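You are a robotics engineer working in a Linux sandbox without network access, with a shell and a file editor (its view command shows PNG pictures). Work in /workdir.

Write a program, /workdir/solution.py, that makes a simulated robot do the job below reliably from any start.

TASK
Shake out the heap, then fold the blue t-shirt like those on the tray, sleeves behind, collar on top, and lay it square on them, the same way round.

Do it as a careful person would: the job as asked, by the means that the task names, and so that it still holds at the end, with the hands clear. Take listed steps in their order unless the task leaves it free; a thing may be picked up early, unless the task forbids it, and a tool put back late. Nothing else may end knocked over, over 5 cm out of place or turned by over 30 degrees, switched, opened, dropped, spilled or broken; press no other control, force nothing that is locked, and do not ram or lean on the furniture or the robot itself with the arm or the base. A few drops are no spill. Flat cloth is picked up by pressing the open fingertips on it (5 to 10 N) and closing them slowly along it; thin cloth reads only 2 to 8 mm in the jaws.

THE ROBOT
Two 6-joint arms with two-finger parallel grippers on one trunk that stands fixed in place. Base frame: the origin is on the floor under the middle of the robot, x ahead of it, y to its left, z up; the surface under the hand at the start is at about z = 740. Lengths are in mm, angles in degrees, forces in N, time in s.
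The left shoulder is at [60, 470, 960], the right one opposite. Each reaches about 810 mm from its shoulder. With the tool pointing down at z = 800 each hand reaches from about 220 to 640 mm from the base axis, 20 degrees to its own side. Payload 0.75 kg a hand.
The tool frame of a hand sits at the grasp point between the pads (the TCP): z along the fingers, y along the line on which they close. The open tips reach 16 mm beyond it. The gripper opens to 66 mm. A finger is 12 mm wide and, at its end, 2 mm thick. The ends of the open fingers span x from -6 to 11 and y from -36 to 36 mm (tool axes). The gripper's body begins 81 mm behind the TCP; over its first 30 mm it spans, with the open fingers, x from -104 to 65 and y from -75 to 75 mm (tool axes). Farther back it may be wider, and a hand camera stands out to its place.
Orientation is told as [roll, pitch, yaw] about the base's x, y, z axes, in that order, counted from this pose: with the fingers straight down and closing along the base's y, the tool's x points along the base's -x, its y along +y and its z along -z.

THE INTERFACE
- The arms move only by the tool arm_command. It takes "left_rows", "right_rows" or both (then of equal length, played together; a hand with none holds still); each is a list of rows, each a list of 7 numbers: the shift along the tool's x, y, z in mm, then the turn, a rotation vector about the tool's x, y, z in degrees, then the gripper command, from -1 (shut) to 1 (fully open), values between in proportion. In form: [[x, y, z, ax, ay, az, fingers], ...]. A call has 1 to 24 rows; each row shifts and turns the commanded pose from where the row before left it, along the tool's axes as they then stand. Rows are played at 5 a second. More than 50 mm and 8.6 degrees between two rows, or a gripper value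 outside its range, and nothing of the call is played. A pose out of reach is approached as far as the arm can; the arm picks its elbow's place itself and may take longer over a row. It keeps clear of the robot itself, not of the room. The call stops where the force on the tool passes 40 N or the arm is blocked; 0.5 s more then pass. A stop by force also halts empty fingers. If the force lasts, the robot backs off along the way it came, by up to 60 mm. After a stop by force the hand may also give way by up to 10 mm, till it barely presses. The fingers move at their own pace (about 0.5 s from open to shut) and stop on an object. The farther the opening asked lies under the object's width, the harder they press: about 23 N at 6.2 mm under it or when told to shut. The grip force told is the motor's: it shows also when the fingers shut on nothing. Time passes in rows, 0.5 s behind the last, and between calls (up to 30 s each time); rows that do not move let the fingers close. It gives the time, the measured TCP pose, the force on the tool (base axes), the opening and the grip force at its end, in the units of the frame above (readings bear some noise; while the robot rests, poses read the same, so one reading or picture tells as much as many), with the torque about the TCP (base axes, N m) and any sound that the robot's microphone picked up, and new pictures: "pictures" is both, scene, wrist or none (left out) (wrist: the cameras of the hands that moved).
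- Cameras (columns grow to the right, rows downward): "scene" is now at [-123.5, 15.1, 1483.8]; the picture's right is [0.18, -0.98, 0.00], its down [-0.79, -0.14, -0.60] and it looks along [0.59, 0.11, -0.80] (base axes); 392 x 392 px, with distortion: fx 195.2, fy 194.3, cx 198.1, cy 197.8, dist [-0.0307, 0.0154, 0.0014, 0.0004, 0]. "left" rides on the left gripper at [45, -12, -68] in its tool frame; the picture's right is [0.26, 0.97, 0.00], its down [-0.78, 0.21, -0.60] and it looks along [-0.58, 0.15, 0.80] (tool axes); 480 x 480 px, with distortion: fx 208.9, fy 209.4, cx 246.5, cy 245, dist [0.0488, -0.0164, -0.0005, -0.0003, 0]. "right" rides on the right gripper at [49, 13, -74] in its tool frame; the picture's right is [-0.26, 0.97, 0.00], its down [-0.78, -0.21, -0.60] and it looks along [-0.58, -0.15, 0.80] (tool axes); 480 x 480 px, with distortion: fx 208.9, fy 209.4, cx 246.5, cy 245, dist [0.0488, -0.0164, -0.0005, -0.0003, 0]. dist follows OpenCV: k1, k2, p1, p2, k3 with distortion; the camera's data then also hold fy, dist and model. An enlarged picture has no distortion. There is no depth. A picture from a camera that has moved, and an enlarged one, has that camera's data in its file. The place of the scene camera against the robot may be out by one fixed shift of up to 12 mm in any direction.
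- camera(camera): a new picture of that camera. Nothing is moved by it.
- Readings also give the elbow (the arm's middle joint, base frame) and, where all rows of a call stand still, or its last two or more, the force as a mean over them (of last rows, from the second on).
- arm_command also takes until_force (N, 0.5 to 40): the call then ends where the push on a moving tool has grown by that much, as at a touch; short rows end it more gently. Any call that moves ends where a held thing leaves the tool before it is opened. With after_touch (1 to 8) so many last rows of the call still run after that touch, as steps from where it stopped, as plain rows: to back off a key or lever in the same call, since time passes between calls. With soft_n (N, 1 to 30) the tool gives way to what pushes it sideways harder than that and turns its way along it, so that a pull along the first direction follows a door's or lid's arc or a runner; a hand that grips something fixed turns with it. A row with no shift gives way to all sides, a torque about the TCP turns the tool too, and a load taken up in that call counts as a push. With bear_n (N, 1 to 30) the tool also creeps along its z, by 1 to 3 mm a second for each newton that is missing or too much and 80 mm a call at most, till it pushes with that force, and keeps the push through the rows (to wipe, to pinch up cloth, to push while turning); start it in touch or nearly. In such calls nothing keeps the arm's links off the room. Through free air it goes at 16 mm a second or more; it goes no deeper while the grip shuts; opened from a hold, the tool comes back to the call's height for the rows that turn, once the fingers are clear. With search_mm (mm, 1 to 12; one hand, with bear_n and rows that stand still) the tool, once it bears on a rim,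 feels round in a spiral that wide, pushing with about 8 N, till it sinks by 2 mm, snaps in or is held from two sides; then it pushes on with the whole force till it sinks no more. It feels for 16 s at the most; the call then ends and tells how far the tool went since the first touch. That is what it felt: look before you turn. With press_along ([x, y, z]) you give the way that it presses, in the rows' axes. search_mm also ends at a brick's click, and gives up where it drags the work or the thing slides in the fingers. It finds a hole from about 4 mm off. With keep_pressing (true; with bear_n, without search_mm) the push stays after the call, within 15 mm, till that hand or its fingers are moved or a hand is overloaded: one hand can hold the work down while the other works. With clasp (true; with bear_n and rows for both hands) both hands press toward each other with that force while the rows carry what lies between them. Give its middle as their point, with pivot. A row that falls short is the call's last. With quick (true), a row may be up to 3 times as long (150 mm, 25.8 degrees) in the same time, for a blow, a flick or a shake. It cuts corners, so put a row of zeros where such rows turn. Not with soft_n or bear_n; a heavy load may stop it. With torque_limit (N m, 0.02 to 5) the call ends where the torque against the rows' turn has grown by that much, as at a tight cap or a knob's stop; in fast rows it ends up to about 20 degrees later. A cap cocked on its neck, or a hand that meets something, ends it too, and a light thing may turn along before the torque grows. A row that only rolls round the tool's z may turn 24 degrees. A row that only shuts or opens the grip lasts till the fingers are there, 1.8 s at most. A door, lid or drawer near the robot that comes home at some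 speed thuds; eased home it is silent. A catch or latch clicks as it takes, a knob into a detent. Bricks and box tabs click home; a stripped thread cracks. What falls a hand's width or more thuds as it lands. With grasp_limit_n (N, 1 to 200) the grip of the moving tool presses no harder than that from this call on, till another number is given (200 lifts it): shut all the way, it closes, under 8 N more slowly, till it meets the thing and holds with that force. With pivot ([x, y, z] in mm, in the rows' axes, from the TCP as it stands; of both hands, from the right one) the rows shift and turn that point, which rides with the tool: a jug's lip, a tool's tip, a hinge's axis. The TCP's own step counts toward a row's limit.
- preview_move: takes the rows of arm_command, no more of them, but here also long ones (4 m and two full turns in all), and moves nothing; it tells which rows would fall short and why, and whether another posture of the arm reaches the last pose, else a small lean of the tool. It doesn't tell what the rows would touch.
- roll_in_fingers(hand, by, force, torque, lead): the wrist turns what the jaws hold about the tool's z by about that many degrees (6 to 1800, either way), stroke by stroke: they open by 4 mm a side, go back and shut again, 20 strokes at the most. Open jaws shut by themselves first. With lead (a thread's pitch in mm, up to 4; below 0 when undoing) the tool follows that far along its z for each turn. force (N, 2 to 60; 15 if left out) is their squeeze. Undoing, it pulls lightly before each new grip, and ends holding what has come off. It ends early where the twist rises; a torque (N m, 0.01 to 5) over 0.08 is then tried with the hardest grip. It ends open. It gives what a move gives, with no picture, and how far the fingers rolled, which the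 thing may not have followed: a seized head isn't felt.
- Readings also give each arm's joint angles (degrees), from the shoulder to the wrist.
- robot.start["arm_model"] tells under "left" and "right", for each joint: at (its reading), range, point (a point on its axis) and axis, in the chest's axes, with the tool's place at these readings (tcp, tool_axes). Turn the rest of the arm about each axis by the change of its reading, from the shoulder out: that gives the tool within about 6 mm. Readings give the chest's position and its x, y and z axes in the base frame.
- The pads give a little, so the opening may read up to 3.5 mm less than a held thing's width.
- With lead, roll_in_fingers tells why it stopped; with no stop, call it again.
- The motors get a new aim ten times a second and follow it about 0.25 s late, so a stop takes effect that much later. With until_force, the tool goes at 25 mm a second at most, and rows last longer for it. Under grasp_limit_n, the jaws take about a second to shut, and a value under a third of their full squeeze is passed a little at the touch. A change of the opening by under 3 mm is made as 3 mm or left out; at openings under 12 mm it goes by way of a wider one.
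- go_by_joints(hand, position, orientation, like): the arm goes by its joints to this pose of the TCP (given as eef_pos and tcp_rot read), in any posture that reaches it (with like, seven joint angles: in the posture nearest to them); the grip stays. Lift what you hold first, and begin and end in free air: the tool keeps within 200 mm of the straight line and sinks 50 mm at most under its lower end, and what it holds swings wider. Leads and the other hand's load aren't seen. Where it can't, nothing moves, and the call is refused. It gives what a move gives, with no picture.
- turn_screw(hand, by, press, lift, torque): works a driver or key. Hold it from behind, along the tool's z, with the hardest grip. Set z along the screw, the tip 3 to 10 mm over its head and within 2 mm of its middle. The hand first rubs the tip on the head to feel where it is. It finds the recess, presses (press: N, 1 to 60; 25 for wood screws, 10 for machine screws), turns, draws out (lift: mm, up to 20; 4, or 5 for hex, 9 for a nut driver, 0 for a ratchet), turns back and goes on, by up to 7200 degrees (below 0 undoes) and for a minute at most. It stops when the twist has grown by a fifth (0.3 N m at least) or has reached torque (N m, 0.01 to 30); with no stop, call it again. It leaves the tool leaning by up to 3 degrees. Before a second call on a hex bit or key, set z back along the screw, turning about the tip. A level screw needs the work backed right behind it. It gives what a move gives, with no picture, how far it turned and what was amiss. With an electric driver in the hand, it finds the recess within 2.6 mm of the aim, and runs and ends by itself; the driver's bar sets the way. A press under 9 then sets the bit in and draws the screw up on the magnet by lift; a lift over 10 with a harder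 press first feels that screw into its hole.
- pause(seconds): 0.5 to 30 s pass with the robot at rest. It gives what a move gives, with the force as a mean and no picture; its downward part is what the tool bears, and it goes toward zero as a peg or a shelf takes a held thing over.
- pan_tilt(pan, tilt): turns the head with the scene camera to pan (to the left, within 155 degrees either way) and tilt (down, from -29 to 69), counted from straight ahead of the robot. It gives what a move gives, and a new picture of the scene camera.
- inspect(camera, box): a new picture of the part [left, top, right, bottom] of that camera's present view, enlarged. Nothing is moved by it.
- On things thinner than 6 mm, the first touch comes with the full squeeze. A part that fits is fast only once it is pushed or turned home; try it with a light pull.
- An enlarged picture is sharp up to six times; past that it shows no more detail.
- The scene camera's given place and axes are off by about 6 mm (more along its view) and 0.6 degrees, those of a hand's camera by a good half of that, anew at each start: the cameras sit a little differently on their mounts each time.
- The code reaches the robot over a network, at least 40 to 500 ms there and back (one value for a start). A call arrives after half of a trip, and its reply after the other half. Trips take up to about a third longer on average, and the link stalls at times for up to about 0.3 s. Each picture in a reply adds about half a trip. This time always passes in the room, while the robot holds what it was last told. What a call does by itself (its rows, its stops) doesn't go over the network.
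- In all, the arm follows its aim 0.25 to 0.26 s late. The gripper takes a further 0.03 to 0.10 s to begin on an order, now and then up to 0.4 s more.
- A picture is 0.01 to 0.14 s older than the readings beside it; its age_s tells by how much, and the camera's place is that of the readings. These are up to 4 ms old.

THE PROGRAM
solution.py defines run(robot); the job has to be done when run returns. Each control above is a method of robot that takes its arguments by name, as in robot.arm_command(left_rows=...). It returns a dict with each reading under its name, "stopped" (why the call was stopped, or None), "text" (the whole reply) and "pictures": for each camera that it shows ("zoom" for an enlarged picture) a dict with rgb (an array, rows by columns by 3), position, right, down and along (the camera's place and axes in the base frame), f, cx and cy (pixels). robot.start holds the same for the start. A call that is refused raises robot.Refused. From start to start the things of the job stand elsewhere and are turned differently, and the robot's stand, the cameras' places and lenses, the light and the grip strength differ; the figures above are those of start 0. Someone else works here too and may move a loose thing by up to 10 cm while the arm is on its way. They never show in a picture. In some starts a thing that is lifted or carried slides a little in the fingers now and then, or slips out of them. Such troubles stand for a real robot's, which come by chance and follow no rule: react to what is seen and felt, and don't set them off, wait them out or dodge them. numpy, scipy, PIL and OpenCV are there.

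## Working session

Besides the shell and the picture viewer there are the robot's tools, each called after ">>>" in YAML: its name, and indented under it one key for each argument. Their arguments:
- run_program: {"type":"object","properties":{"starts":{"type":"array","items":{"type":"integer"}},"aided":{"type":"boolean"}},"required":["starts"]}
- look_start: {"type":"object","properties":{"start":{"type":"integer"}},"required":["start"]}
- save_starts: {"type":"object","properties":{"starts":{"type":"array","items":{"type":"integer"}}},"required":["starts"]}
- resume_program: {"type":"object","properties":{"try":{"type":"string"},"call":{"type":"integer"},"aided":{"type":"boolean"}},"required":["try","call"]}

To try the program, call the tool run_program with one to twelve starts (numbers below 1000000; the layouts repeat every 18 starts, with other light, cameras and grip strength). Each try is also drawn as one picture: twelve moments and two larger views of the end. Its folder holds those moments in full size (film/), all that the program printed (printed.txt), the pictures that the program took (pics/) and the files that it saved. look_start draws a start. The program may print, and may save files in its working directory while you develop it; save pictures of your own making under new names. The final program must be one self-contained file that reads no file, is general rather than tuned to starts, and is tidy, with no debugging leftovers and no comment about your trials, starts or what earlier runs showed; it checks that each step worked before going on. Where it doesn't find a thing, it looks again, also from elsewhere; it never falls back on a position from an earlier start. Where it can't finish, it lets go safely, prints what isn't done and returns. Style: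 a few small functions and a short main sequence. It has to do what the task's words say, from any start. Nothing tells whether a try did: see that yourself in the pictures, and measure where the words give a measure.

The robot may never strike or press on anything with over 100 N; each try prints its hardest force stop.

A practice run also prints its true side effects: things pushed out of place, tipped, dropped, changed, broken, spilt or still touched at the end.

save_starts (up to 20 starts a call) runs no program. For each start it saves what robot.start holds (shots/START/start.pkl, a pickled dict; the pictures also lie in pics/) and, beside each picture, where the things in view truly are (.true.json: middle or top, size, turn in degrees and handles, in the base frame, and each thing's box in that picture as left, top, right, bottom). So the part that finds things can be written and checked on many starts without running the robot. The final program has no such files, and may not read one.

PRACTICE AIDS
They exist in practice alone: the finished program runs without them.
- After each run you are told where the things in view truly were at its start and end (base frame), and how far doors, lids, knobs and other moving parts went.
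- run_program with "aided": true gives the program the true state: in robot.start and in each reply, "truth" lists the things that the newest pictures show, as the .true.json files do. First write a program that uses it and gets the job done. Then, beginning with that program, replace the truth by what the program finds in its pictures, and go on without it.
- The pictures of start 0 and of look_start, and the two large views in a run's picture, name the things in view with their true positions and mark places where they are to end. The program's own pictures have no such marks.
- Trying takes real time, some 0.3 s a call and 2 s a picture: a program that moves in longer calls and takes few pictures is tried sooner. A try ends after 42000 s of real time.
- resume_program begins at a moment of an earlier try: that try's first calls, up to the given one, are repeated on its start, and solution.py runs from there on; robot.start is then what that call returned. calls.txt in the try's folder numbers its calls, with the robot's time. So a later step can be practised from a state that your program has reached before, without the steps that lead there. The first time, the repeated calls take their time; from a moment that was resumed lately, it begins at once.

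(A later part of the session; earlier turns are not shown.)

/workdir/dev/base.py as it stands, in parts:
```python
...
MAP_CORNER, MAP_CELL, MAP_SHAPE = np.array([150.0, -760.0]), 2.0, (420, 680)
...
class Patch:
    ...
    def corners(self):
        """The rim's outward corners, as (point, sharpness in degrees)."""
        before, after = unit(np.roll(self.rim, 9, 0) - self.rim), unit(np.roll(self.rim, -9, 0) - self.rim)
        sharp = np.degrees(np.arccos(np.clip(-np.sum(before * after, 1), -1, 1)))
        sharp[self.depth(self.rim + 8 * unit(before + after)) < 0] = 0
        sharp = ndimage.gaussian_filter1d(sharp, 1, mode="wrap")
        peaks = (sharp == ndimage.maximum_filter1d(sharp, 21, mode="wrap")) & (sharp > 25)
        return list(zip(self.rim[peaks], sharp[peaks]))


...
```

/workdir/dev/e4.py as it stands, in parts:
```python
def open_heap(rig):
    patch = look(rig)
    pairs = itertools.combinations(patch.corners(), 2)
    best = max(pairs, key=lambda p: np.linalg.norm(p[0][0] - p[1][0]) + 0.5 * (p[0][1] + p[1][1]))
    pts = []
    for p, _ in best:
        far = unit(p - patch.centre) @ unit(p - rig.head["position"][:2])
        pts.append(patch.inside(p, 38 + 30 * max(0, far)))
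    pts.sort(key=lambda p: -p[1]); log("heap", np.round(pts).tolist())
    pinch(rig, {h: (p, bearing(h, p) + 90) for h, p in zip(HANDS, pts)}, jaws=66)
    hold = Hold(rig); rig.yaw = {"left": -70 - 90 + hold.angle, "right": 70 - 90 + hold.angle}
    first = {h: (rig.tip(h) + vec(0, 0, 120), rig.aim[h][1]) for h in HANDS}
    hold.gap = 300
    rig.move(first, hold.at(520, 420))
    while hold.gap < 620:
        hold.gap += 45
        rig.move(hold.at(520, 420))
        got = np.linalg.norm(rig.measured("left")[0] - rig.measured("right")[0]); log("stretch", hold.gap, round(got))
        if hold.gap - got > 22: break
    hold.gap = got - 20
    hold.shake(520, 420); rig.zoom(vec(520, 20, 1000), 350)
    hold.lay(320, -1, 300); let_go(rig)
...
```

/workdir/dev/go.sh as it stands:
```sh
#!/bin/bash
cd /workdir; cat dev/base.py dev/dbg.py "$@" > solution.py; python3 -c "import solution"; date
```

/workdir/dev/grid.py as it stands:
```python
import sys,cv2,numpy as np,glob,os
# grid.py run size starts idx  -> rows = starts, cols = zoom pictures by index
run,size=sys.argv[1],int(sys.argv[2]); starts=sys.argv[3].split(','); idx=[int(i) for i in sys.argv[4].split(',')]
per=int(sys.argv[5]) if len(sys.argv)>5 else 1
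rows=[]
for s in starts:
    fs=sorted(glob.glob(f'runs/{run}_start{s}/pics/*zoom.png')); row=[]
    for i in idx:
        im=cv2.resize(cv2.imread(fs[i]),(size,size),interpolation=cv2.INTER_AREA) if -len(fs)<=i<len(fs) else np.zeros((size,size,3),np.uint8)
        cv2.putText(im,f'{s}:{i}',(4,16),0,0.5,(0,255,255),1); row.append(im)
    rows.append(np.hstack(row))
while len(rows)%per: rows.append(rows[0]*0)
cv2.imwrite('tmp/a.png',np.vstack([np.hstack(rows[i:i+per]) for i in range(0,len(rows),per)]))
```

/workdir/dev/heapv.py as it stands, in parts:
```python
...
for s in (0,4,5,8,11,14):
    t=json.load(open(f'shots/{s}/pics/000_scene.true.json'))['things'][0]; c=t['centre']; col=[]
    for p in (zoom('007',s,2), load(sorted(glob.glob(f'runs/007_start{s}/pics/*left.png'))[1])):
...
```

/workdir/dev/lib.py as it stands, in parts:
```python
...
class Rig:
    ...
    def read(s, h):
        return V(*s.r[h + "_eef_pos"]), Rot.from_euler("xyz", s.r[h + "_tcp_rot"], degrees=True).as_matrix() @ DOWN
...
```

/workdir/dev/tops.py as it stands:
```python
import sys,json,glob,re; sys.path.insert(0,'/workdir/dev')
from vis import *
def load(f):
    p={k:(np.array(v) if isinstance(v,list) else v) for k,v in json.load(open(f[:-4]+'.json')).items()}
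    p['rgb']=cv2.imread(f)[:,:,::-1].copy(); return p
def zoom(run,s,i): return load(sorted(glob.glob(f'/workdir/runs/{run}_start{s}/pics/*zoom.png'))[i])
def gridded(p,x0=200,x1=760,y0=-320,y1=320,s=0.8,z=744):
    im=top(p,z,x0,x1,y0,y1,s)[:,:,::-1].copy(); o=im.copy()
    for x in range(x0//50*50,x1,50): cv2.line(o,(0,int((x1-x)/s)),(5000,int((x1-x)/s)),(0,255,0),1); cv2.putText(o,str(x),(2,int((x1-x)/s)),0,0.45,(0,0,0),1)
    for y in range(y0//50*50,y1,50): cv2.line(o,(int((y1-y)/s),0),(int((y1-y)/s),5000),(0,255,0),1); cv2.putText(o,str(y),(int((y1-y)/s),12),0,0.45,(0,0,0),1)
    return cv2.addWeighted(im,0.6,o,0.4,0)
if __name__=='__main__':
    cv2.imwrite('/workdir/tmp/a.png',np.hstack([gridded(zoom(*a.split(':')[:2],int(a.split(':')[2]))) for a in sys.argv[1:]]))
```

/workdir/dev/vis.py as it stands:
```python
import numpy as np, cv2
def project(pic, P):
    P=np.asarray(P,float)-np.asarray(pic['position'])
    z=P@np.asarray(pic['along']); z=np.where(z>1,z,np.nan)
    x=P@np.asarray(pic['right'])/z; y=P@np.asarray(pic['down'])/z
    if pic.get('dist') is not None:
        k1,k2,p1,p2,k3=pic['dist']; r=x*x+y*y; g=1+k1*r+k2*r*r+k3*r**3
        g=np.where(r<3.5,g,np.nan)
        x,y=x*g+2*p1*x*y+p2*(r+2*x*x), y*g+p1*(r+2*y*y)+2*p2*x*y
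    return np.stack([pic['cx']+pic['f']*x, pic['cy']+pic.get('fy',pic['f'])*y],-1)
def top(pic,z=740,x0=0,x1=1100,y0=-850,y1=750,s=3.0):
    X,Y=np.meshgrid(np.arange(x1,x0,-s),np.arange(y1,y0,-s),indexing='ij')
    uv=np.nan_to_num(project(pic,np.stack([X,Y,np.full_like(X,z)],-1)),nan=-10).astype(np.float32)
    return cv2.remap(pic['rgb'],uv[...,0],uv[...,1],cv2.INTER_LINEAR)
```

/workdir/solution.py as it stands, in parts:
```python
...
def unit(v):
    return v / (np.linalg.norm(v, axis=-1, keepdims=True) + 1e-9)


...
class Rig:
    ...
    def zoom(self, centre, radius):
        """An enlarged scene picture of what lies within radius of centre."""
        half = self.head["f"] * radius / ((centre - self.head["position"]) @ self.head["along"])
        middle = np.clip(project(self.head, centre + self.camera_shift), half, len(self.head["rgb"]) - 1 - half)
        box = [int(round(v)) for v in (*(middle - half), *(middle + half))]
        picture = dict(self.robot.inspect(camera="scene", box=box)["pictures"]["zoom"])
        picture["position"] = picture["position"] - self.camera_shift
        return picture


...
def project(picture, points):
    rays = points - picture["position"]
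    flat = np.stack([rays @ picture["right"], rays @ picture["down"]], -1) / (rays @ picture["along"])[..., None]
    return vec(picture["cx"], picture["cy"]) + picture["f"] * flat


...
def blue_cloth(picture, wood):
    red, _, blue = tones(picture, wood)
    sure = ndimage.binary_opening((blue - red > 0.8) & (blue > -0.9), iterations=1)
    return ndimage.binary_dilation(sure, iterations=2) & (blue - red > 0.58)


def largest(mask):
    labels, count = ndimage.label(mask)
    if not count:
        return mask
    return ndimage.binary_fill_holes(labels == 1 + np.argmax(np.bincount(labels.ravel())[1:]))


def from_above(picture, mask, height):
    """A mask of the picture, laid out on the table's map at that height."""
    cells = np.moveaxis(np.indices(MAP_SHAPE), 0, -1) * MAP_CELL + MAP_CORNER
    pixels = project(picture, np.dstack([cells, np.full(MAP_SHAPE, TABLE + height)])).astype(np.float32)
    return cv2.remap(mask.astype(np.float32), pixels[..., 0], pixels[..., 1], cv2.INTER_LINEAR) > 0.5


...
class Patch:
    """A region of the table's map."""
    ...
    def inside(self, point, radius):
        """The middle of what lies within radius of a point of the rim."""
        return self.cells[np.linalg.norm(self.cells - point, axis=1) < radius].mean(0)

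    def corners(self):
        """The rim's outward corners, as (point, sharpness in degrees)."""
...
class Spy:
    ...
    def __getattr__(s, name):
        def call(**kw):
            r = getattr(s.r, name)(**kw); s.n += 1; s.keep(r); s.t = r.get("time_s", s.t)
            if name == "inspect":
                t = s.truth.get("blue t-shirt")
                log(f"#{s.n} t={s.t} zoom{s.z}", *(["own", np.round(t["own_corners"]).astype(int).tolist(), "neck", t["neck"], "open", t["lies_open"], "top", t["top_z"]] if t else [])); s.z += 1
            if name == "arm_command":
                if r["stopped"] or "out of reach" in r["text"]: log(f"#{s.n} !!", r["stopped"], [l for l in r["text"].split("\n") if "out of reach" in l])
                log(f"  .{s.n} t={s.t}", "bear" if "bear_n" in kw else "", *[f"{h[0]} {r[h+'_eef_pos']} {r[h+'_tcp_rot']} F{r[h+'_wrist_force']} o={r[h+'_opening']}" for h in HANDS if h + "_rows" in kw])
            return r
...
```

View /workdir/start0/pics/000_scene.png

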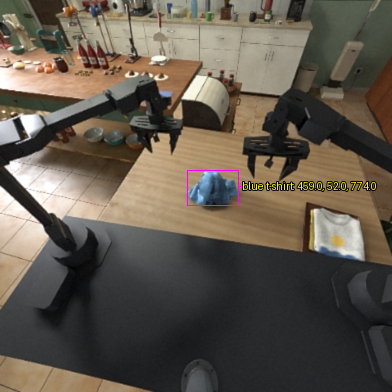

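```bash
cd /workdir && cat > dev/t_heap.py <<'E'
import sys,time,json; sys.path.insert(0,'dev'); sys.path.insert(0,'.')
from tops import zoom
from solution import *
ims=[]
for s in (0,1,2,3,4,5,6,7,8,9,11,14):
    p=zoom('007',s,2); wood=np.median(p['rgb'].reshape(-1,3),0)
    patch=Patch(largest(from_above(p,blue_cloth(p,wood),4)))
    im=p['rgb'][:,:,::-1].copy()
    def dots(P,c,r=1):
        for q in project(p,np.c_[P,np.full(len(P),744)]): cv2.circle(im,tuple(np.round(q).astype(int)),r,c,-1)
    dots(patch.rim,(0,255,0),0)
    t=json.load(open(f'shots/{s}/pics/000_scene.true.json'))['things'][0]
    dots(np.array(t['own_corners'])[2:,:2],(0,255,255),3)
    dots(np.array([c for c,_ in patch.corners()]),(255,0,255),2)
    best = max(itertools.combinations(patch.corners(), 2), key=lambda p: np.linalg.norm(p[0][0] - p[1][0]) + 0.5 * (p[0][1] + p[1][1]))
    dots(np.array([patch.inside(q,38+30*max(0,unit(q - patch.centre) @ unit(q - p["position"][:2]))) for q,_ in best]),(0,0,255),4)
    cv2.putText(im,str(s),(4,20),0,0.6,(0,255,255),2); ims.append(cv2.resize(im,(400,400),interpolation=cv2.INTER_AREA))
cv2.imwrite('tmp/a.png',np.vstack([np.hstack(ims[i:i+4]) for i in (0,4,8)]))
E
python3 dev/t_heap.py
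```

```text
Traceback (most recent call last):
  File "/workdir/dev/t_heap.py", line 6, in <module>
    p=zoom('007',s,2); wood=np.median(p['rgb'].reshape(-1,3),0)
  File "/workdir/dev/tops.py", line 6, in zoom
    def zoom(run,s,i): return load(sorted(glob.glob(f'/workdir/runs/{run}_start{s}/pics/*zoom.png'))[i])
                                   ~~~~~~~~~~~~~~~~~~~~~~~~~~~~~~~~~~~~~~~~~~~~~~~~~~~~~~~~~~~~~~~~~^^^
IndexError: list index out of range
```

View /workdir/tmp/a.png

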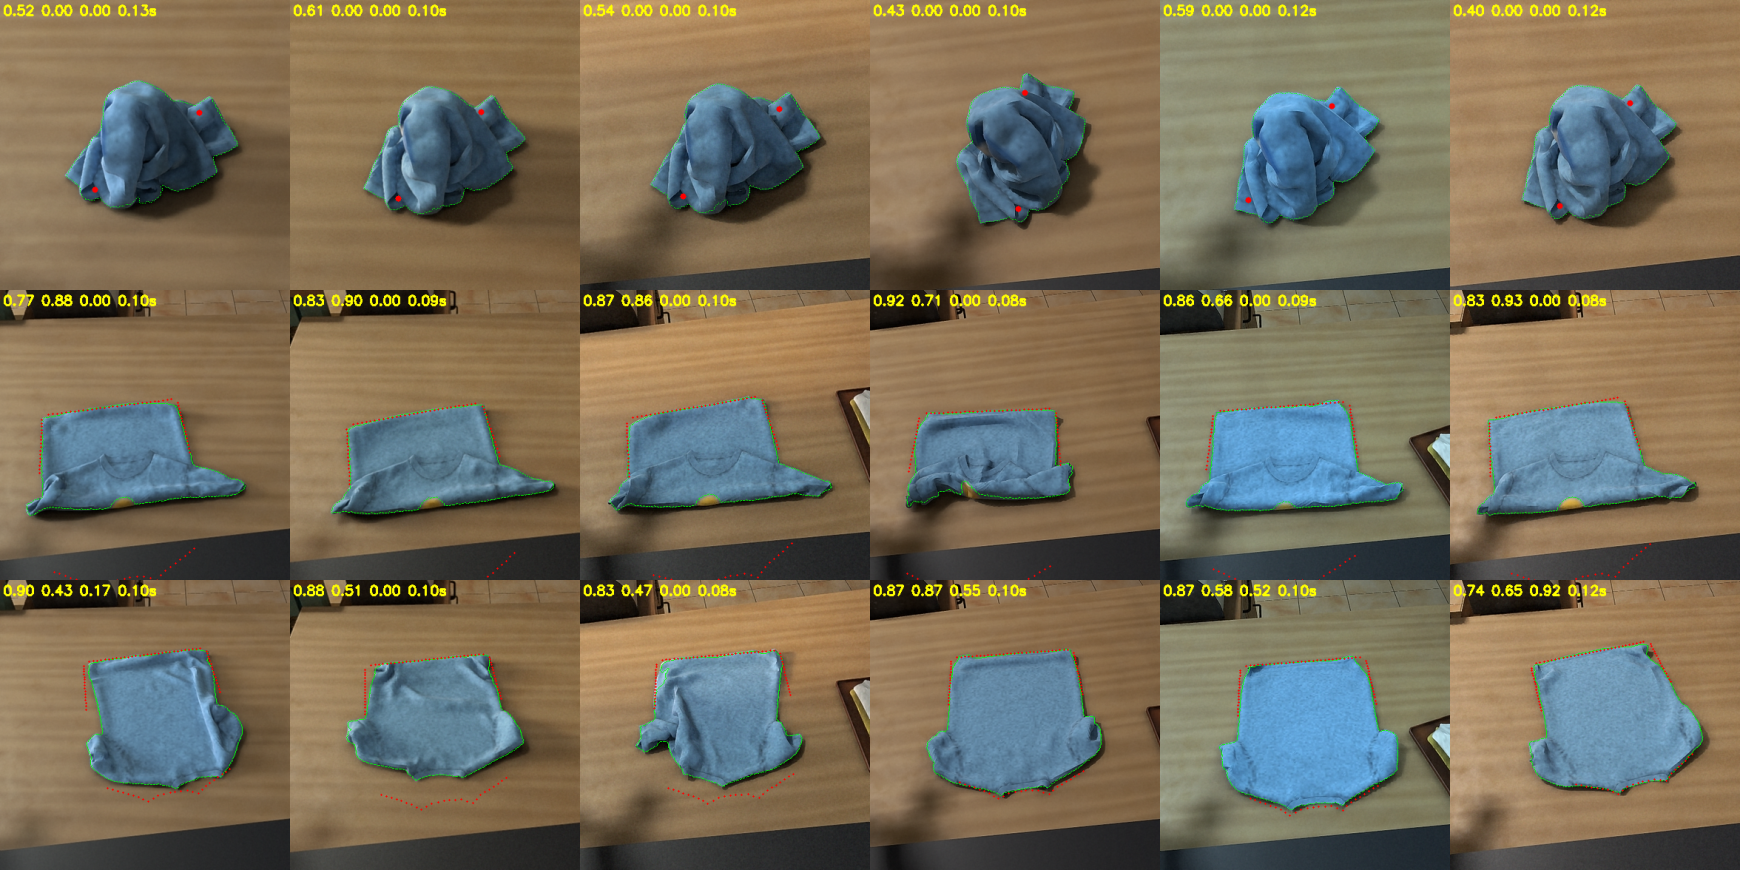

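```bash
cd /workdir && for s in 0 1 2 3 4 5 6 7 8 9 11 14 16; do echo -n "$s:$(ls runs/007_start$s/pics/*zoom.png | wc -l) "; done; sed -i 's/for s in (0,1,2,3,4,5,6,7,8,9,11,14)/for s in (0,1,2,3,4,5,6,16,8,9,11,14)/' dev/t_heap.py; python3 dev/t_heap.py
```

```text
0:10 1:10 2:10 3:10 4:10 5:10 6:10 7:0 8:10 9:10 11:10 14:10 16:10 ls: cannot access 'runs/007_start7/pics/*zoom.png': No such file or directory
```

View /workdir/tmp/a.png

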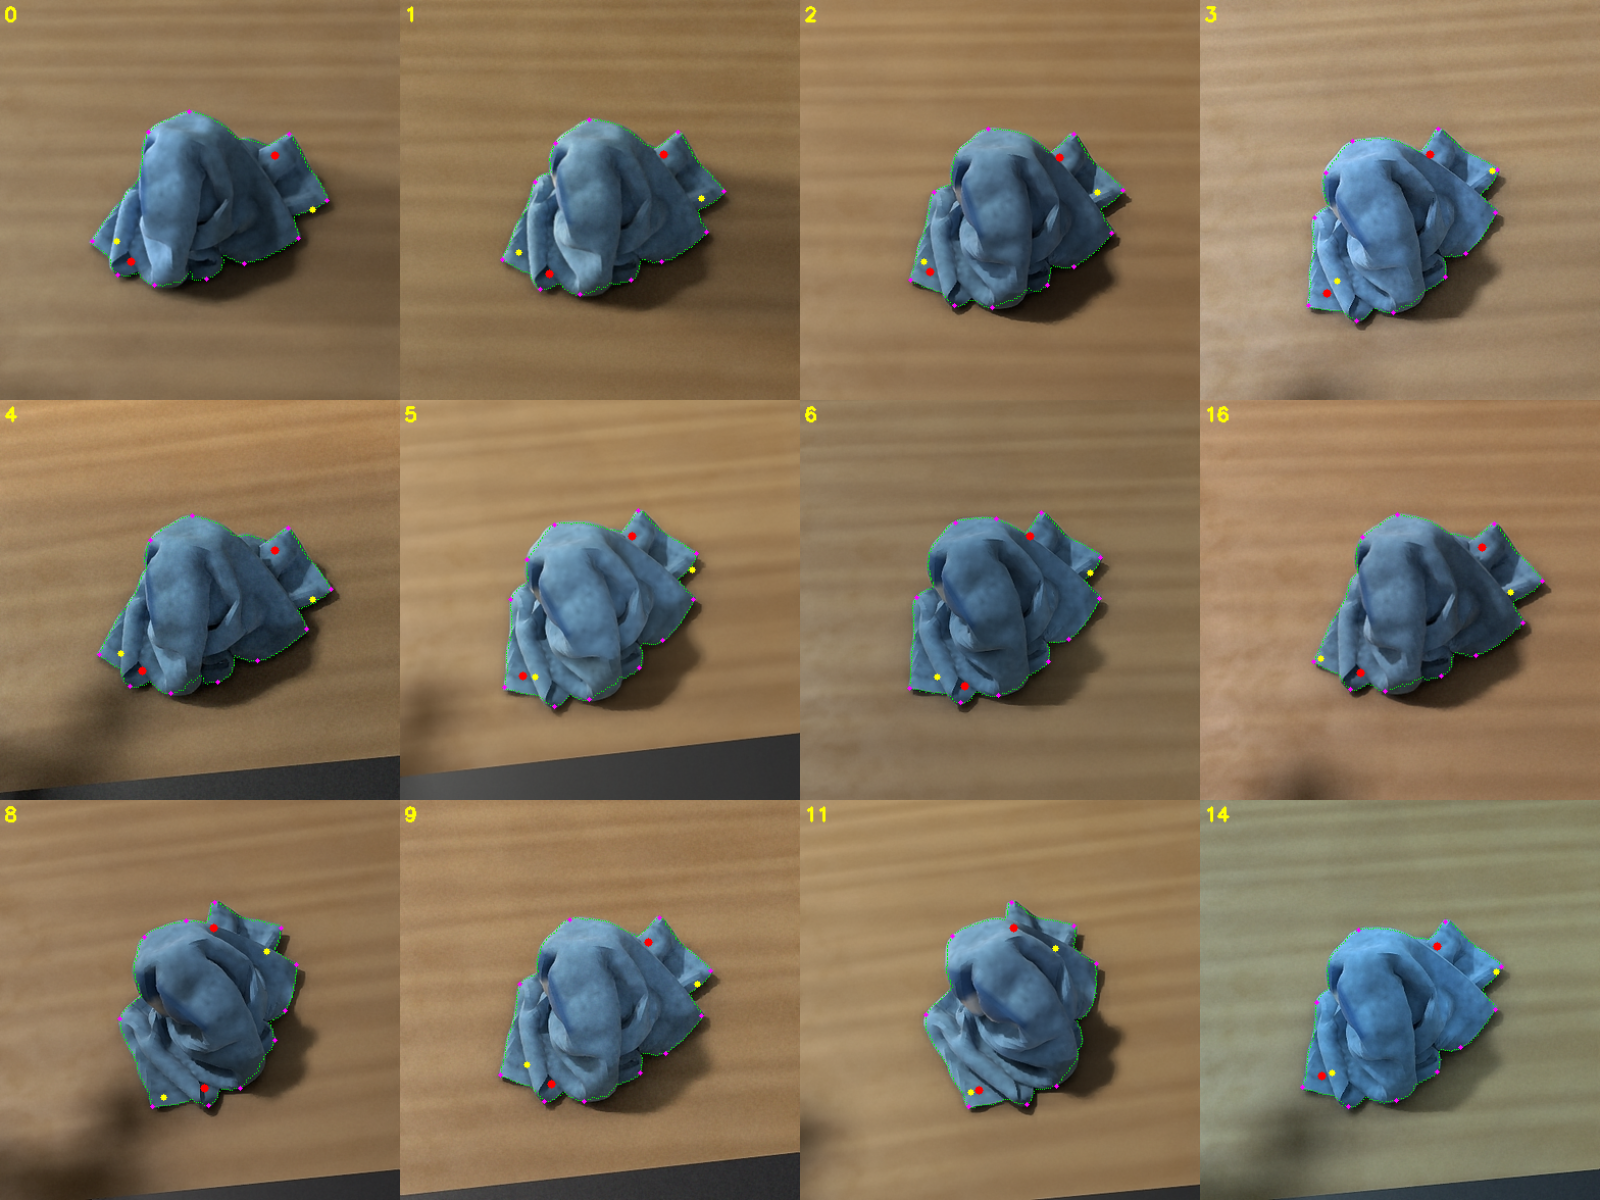

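```bash
cd /workdir && python3 - <<'E'
s=open('dev/t_heap.py').read()
a=s.index('    best = max'); b=s.index('    cv2.putText')
s=s[:a]+'''    C=[(c,np.sum(np.linalg.norm(patch.cells-c,axis=1)<35)*4/(np.pi*35**2)) for c,_ in patch.corners()]
    sc=sorted([(np.linalg.norm(a[0]-b[0])+0.6*abs(a[0][1]-b[0][1])-400*(max(a[1],.27)+max(b[1],.27)),a,b) for a,b in itertools.combinations(C,2)],key=lambda x:-x[0])
    print(s,[(round(x[0]),round(np.linalg.norm(x[1][0]-x[2][0])),round(x[1][1],2),round(x[2][1],2)) for x in sc[:4]])
    best=sc[0][1:]
    dots(np.array([patch.inside(q,30) for q,_ in best]),(0,0,255),4)
'''+s[b:]
open('dev/t_heap.py','w').write(s)
E
python3 dev/t_heap.py | sed 's/np.float64//g'
```

```text
0 [(127, 245, (0.26), (0.34)), (121, 244, (0.33), (0.34)), (97, 249, (0.26), (0.38)), (70, 226, (0.33), (0.38))]
1 [(146, 257, (0.22), (0.32)), (131, 248, (0.33), (0.32)), (102, 258, (0.22), (0.37)), (68, 229, (0.33), (0.37))]
2 [(140, 262, (0.21), (0.33)), (131, 249, (0.32), (0.33)), (89, 260, (0.21), (0.39)), (61, 229, (0.32), (0.39))]
3 [(90, 254, (0.23), (0.33)), (90, 243, (0.34), (0.33)), (46, 256, (0.23), (0.37)), (32, 208, (0.39), (0.33))]
4 [(126, 246, (0.32), (0.35)), (121, 248, (0.25), (0.35)), (89, 251, (0.25), (0.39)), (73, 229, (0.32), (0.39))]
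5 [(113, 250, (0.32), (0.33)), (105, 258, (0.22), (0.33)), (60, 258, (0.22), (0.37)), (49, 231, (0.32), (0.37))]
6 [(117, 270, (0.21), (0.32)), (109, 252, (0.34), (0.32)), (58, 269, (0.21), (0.39)), (53, 216, (0.38), (0.32))]
16 [(132, 247, (0.32), (0.32)), (129, 251, (0.25), (0.32)), (80, 252, (0.25), (0.38)), (67, 212, (0.36), (0.32))]
8 [(78, 253, (0.32), (0.32)), (65, 268, (0.24), (0.32)), (24, 203, (0.32), (0.39)), (24, 217, (0.38), (0.32))]
9 [(142, 264, (0.23), (0.31)), (128, 253, (0.34), (0.31)), (102, 265, (0.23), (0.35)), (69, 234, (0.34), (0.35))]
11 [(67, 273, (0.23), (0.33)), (66, 256, (0.33), (0.33)), (25, 220, (0.37), (0.33)), (21, 270, (0.36), (0.23))]
14 [(103, 242, (0.33), (0.33)), (96, 248, (0.26), (0.33)), (48, 208, (0.37), (0.33)), (42, 248, (0.26), (0.39))]
```

View /workdir/tmp/a.png

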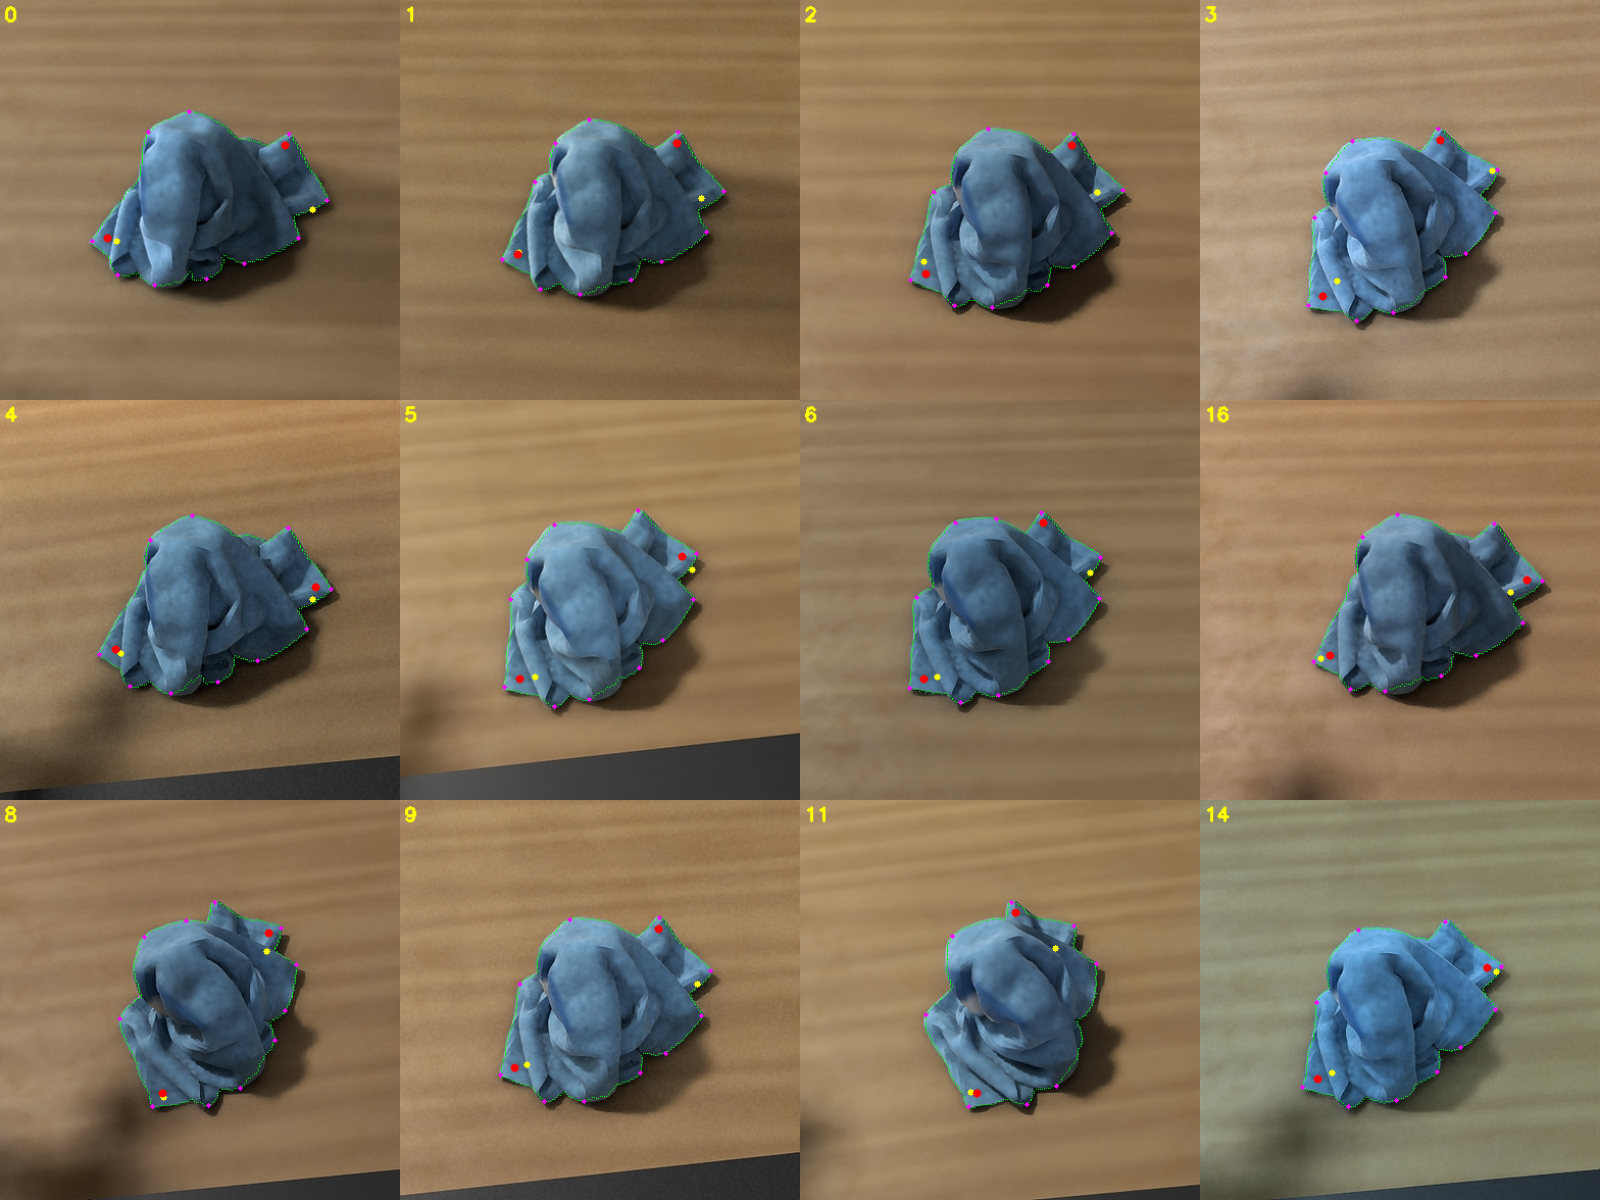

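```bash
cd /workdir && python3 - <<'E'
s=open('dev/base.py').read()
s=s.replace('''"""The rim's outward corners, as (point, sharpness in degrees)."""''','''"""The rim's outward corners, each with the share of its surroundings that the region covers."""''')
s=s.replace('''        return list(zip(self.rim[peaks], sharp[peaks]))''','''        return [(point, np.sum(np.linalg.norm(self.cells - point, axis=1) < 35) * MAP_CELL ** 2 / (np.pi * 35 ** 2))
                for point in self.rim[peaks]]''')
open('dev/base.py','w').write(s)
s=open('dev/e4.py').read()
a=s.index('    best = max'); b=s.index('    pts.sort')
s=s[:a]+'''    best = max(pairs, key=lambda p: np.linalg.norm(p[0][0] - p[1][0]) + 0.6 * abs(p[0][0][1] - p[1][0][1]) - 400 * (max(p[0][1], 0.32) + max(p[1][1], 0.32)))
    pts = [patch.inside(p, 30) for p, _ in best]
'''+s[b:]
open('dev/e4.py','w').write(s)
E
dev/go.sh dev/e4.py
```

```text
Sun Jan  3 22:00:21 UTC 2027
```

>>> run_program:
  starts: [0,4,5,8]
  aided: true

```text
start 0: the program ran to its end; ended at 138 s after 63 calls; force stops 0; side effects: tee blue is still touched; picture: runs/008_start0/film.png
truly, at the start (base frame, mm): blue t-shirt middle [459.0, 52.0, 774.0], its own corners (two of the hem, then the upper outer ends) [[384.0, 78.0, 741.0], [453.0, 58.0, 741.0], [461.0, -58.0, 741.0], [442.0, 143.0, 741.0]], the middle of its top edge [529.0, -6.0, 748.0], 20% lying open
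truly, at the end (base frame, mm): blue t-shirt middle [482.0, 0.0, 918.0], its own corners (two of the hem, then the upper outer ends) [[493.0, 121.0, 846.0], [422.0, -79.0, 831.0], [481.0, -63.0, 856.0], [490.0, 37.0, 849.0]], the middle of its top edge [517.0, -38.0, 812.0], 17% lying open

start 4: the program ran to its end; ended at 161 s after 64 calls; force stops 0; side effects: tee blue is still touched; picture: runs/008_start4/film.png
truly, at the start (base frame, mm): blue t-shirt middle [392.0, 70.0, 774.0], its own corners (two of the hem, then the upper outer ends) [[314.0, 86.0, 741.0], [385.0, 75.0, 741.0], [409.0, -39.0, 741.0], [363.0, 159.0, 741.0]], the middle of its top edge [469.0, 21.0, 748.0], 20% lying open; folded white t-shirt middle [459.0, -394.0, 776.0], turned -86.0 degrees; folded yellow t-shirt middle [469.0, -392.0, 755.0], turned -88.0 degrees; linen tray middle [464.0, -389.0, 746.0], turned -87.0 degrees
truly, at the end (base frame, mm): blue t-shirt middle [598.0, 17.0, 901.0], its own corners (two of the hem, then the upper outer ends) [[569.0, 122.0, 815.0], [557.0, -82.0, 797.0], [596.0, -51.0, 823.0], [591.0, 98.0, 843.0]], the middle of its top edge [615.0, 13.0, 800.0], 19% lying open; folded white t-shirt middle [459.0, -394.0, 776.0], turned -86.0 degrees; folded yellow t-shirt middle [469.0, -392.0, 755.0], turned -88.0 degrees; linen tray middle [464.0, -389.0, 746.0], turned -87.0 degrees

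start 5: the program ran to its end; ended at 136 s after 64 calls; force stops 0; side effects: tee blue is still touched; picture: runs/008_start5/film.png
truly, at the start (base frame, mm): blue t-shirt middle [372.0, 30.0, 774.0], its own corners (two of the hem, then the upper outer ends) [[293.0, 18.0, 741.0], [364.0, 33.0, 741.0], [427.0, -65.0, 741.0], [313.0, 103.0, 741.0]], the middle of its top edge [461.0, 13.0, 748.0], 20% lying open; folded white t-shirt middle [395.0, -456.0, 776.0], turned -77.0 degrees; folded yellow t-shirt middle [406.0, -443.0, 755.0], turned -80.0 degrees; linen tray middle [399.0, -450.0, 746.0], turned -79.0 degrees
truly, at the end (base frame, mm): blue t-shirt middle [530.0, 15.0, 917.0], its own corners (two of the hem, then the upper outer ends) [[478.0, 121.0, 834.0], [540.0, -58.0, 820.0], [575.0, -33.0, 848.0], [531.0, 38.0, 855.0]], the middle of its top edge [575.0, 13.0, 816.0], 17% lying open

start 8: the program ran to its end; ended at 152 s after 65 calls; force stops 0; side effects: tee blue is still touched; picture: runs/008_start8/film.png
truly, at the start (base frame, mm): blue t-shirt middle [412.0, 107.0, 774.0], its own corners (two of the hem, then the upper outer ends) [[345.0, 62.0, 741.0], [403.0, 106.0, 741.0], [501.0, 43.0, 741.0], [327.0, 148.0, 741.0]], the middle of its top edge [500.0, 128.0, 748.0], 20% lying open
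truly, at the end (base frame, mm): blue t-shirt middle [536.0, 23.0, 907.0], its own corners (two of the hem, then the upper outer ends) [[510.0, 131.0, 816.0], [505.0, -87.0, 824.0], [523.0, -23.0, 828.0], [538.0, 30.0, 859.0]], the middle of its top edge [561.0, 53.0, 808.0], 17% lying open
```

```bash
cd /workdir; for s in 0 4 5 8; do echo == $s; grep -v '^  \.' runs/008_start$s/log.txt | cut -c1-230 | sed 's/own.*neck/neck/'; done; python3 dev/grid.py 008 250 0,4,5,8 3,4,5,6,7,8,9,10
```

```text
== 0
#3 t=3.7 zoom0 neck [529.0, -6.0, 748.0] open 0.2 top 857.0
#4 t=3.7 zoom1 neck [529.0, -6.0, 748.0] open 0.2 top 857.0
STATE {'shift': [3.832768939483556, -3.7383069719842594, 0.0], 'bias': {'left': [-3.053137272970961, -0.5786720703747661, 0.0], 'right': [3.0531372729709605, 0.5786720703747661, 0.0]}, 'wood': [164.0, 139.0, 106.0]}
STEP open_heap after call 5
#6 t=5.6 zoom2 neck [529.0, -6.0, 748.0] open 0.2 top 857.0
heap [[443.0, 155.0], [475.0, -54.0]]
stretch 345 339
stretch 390 381
stretch 435 416
stretch 480 445
#17 t=25.8 zoom3 neck [533.0, 30.0, 1036.0] open 0.14 top 1165.0
STEP by_hem after call 21
#22 t=35.4 zoom4 neck [438.0, 12.0, 746.0] open 0.66 top 773.0
hem [596.  68.] 185 [0.93, 0.7, 0.0] 96800.0
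gap 254.73912558512473
#29 t=52.6 zoom5 neck [556.0, 29.0, 843.0] open 0.15 top 1273.0
STEP first_side after call 35
#36 t=69.8 zoom6 neck [645.0, -7.0, 742.0] open 0.84 top 770.0
hem [274.  16.] 361 [0.96, 0.58, 0.0] 130108.0
gap 332.2601201854933
#42 t=86.3 zoom7 neck [535.0, 223.0, 1034.0] open 0.18 top 1158.0
STEP second_side after call 46
#47 t=100.1 zoom8 neck [389.0, 227.0, 742.0] open 0.71 top 768.0
gap 350.998289738503
#53 t=114.6 zoom9 neck [302.0, 223.0, 834.0] open 0.2 top 927.0
STEP half after call 57
#58 t=121.5 zoom10 neck [397.0, 224.0, 749.0] open 0.49 top 776.0
strip 396.33590001933 198.84740329329114
gap 144.92155999564167 -175.38265896875248 {'left': np.float64(-122.83519166163292), 'right': np.float64(60.50400015821681)}
#63 !! None ['left hand out of reach, approached as far as the arm can: row 20 (row 20: joint 6 at its end (1 is at the shoulder); short by 4.0 mm and 2.0 degrees)']
SETBACK a move was cut short (out of reach)
real 1188.0829875469208
== 4
#3 t=4.5 zoom0 neck [469.0, 21.0, 748.0] open 0.2 top 858.0
#4 t=4.5 zoom1 neck [469.0, 21.0, 748.0] open 0.2 top 858.0
STATE {'shift': [4.5971818398936195, -6.998401733938598, 0.0], 'bias': {'left': [0.12351333507787121, -0.30384789619439445, 0.0], 'right': [-0.12351333507787121, 0.30384789619439356, 0.0]}, 'wood': [183.0, 152.0, 113.0]}
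STEP open_heap after call 5
#6 t=8.0 zoom2 neck [469.0, 21.0, 748.0] open 0.2 top 858.0
heap [[363.0, 171.0], [419.0, -37.0]]
stretch 345 339
stretch 390 383
stretch 435 423
stretch 480 449
#17 t=36.8 zoom3 neck [524.0, 33.0, 1041.0] open 0.13 top 1172.0
STEP by_hem after call 21
#22 t=47.5 zoom4 neck [434.0, 25.0, 746.0] open 0.65 top 775.0
hem [595.  72.] 184 [0.94, 0.88, 0.0] 98084.0
gap 264.9244772283404
#29 t=68.1 zoom5 neck [577.0, 25.0, 834.0] open 0.12 top 1263.0
STEP first_side after call 34
#35 t=83.3 zoom6 neck [658.0, 25.0, 742.0] open 0.86 top 770.0
hem [274.  23.] 361 [0.96, 0.79, 0.0] 132904.0
gap 343.89533889509164
#41 t=101.4 zoom7 neck [535.0, 229.0, 1047.0] open 0.16 top 1161.0
STEP second_side after call 45
#46 t=112.8 zoom8 neck [375.0, 236.0, 742.0] open 0.71 top 769.0
gap 363.7725796288122
#52 t=130.1 zoom9 neck [303.0, 230.0, 824.0] open 0.2 top 915.0
STEP half after call 56
#57 t=138.9 zoom10 neck [379.0, 233.0, 747.0] open 0.5 top 771.0
strip 412.97697715280106 196.0840002897783
gap 145.14927888439018 -175.9969198514569 {'left': np.float64(-112.70580144227065), 'right': np.float64(61.80995204315152)}
#63 t=157.8 zoom11 neck [503.0, -15.0, 814.0] open 0.19 top 1027.0
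#64 !! None ['left hand out of reach, approached as far as the arm can: row 4 (row 4: joint 6 at its end (1 is at the shoulder); short by 11.0 mm and 2.0 degrees)']
SETBACK a move was cut short (out of reach)
real 1349.217634677887
== 5
#3 t=3.2 zoom0 neck [461.0, 13.0, 748.0] open 0.2 top 857.0
#4 t=3.2 zoom1 neck [461.0, 13.0, 748.0] open 0.2 top 857.0
STATE {'shift': [3.7067046526099965, 11.227158586521774, 0.0], 'bias': {'left': [-1.5019730073111393, -2.66014668420239, 0.0], 'right': [1.5019730073111397, 2.6601466842023918, 0.0]}, 'wood': [200.0, 166.0, 125.0]}
STEP open_heap after call 5
#6 t=5.2 zoom2 neck [461.0, 13.0, 748.0] open 0.2 top 857.0
heap [[309.0, 107.0], [442.0, -65.0]]
stretch 345 345
stretch 390 388
stretch 435 427
stretch 480 452
#17 t=26.5 zoom3 neck [526.0, 28.0, 1046.0] open 0.13 top 1174.0
STEP by_hem after call 21
#22 t=34.9 zoom4 neck [428.0, 16.0, 746.0] open 0.65 top 775.0
hem [598.  62.] 185 [0.93, 0.88, 0.0] 99472.0
gap 264.0143292650945
#29 t=52.4 zoom5 neck [574.0, 15.0, 839.0] open 0.13 top 1262.0
STEP first_side after call 34
#35 t=66.0 zoom6 neck [655.0, 8.0, 742.0] open 0.88 top 774.0
hem [272.  24.] 358 [0.93, 0.69, 0.03] 137348.0
gap 348.0413345133885
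#41 t=86.5 zoom7 neck [526.0, 229.0, 1042.0] open 0.17 top 1153.0
STEP second_side after call 45
#46 t=100.0 zoom8 neck [379.0, 234.0, 742.0] open 0.72 top 768.0
gap 363.0348984570425
#52 t=115.1 zoom9 neck [273.0, 221.0, 843.0] open 0.22 top 916.0
STEP half after call 56
#57 t=122.1 zoom10 neck [394.0, 231.0, 742.0] open 0.5 top 781.0
strip 412.9282594404533 197.32564672363898
gap 138.3460456523005 -175.7967058031712 {'left': np.float64(-122.38871165552172), 'right': np.float64(60.94491885569149)}
#63 t=134.8 zoom11 neck [508.0, -10.0, 815.0] open 0.17 top 1024.0
#64 !! None ['left hand out of reach, approached as far as the arm can: row 2 (row 2: joint 6 at its end (1 is at the shoulder); short by 32.0 mm and 6.0 degrees)']
SETBACK a move was cut short (out of reach)
real 1162.8838534355164
== 8
#3 t=4.2 zoom0 neck [500.0, 128.0, 748.0] open 0.2 top 857.0
#4 t=4.2 zoom1 neck [500.0, 128.0, 748.0] open 0.2 top 857.0
STATE {'shift': [11.950096294812303, -4.894905485935245, 0.0], 'bias': {'left': [-0.8325267008751478, 0.8425681602641024, 0.0], 'right': [0.8325267008751478, -0.8425681602641033, 0.0]}, 'wood': [167.5, 138.0, 102.0]}
STEP open_heap after call 5
#6 t=7.2 zoom2 neck [500.0, 128.0, 748.0] open 0.2 top 857.0
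heap [[319.0, 153.0], [515.0, 46.0]]
stretch 345 336
stretch 390 381
stretch 435 427
stretch 480 469
stretch 525 501
#18 t=32.3 zoom3 neck [527.0, 24.0, 1055.0] open 0.16 top 1163.0
STEP by_hem after call 22
#23 t=42.2 zoom4 neck [412.0, 29.0, 746.0] open 0.7 top 763.0
hem [621.  23.] 179 [0.92, 0.96, 0.0] 110884.0
gap 259.7375877907471
#30 t=61.7 zoom5 neck [554.0, 35.0, 835.0] open 0.14 top 1264.0
STEP first_side after call 35
#36 t=76.7 zoom6 neck [657.0, 19.0, 742.0] open 0.88 top 772.0
hem [267.  22.] 359 [0.92, 0.82, 0.04] 139516.0
gap 359.6292698961412
#42 t=95.3 zoom7 neck [518.0, 230.0, 1054.0] open 0.17 top 1153.0
STEP second_side after call 46
#47 t=106.0 zoom8 neck [367.0, 237.0, 742.0] open 0.73 top 769.0
gap 385.6058324506313
#53 t=122.9 zoom9 neck [311.0, 236.0, 803.0] open 0.23 top 914.0
STEP half after call 57
#58 t=131.5 zoom10 neck [373.0, 238.0, 742.0] open 0.54 top 771.0
strip 445.9049681394047 184.30576609563863
gap 133.30466443638792 -177.78138606931927 {'left': np.float64(-121.04334176848556), 'right': np.float64(61.60233703516265)}
#64 t=150.1 zoom11 neck [514.0, 41.0, 810.0] open 0.16 top 1020.0
#65 !! None ['left hand out of reach, approached as far as the arm can: row 2 (row 2: joint 6 at its end (1 is at the shoulder); short by 11.0 mm and 2.0 degrees)']
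SETBACK a move was cut short (out of reach)
real 1210.7359483242035
```

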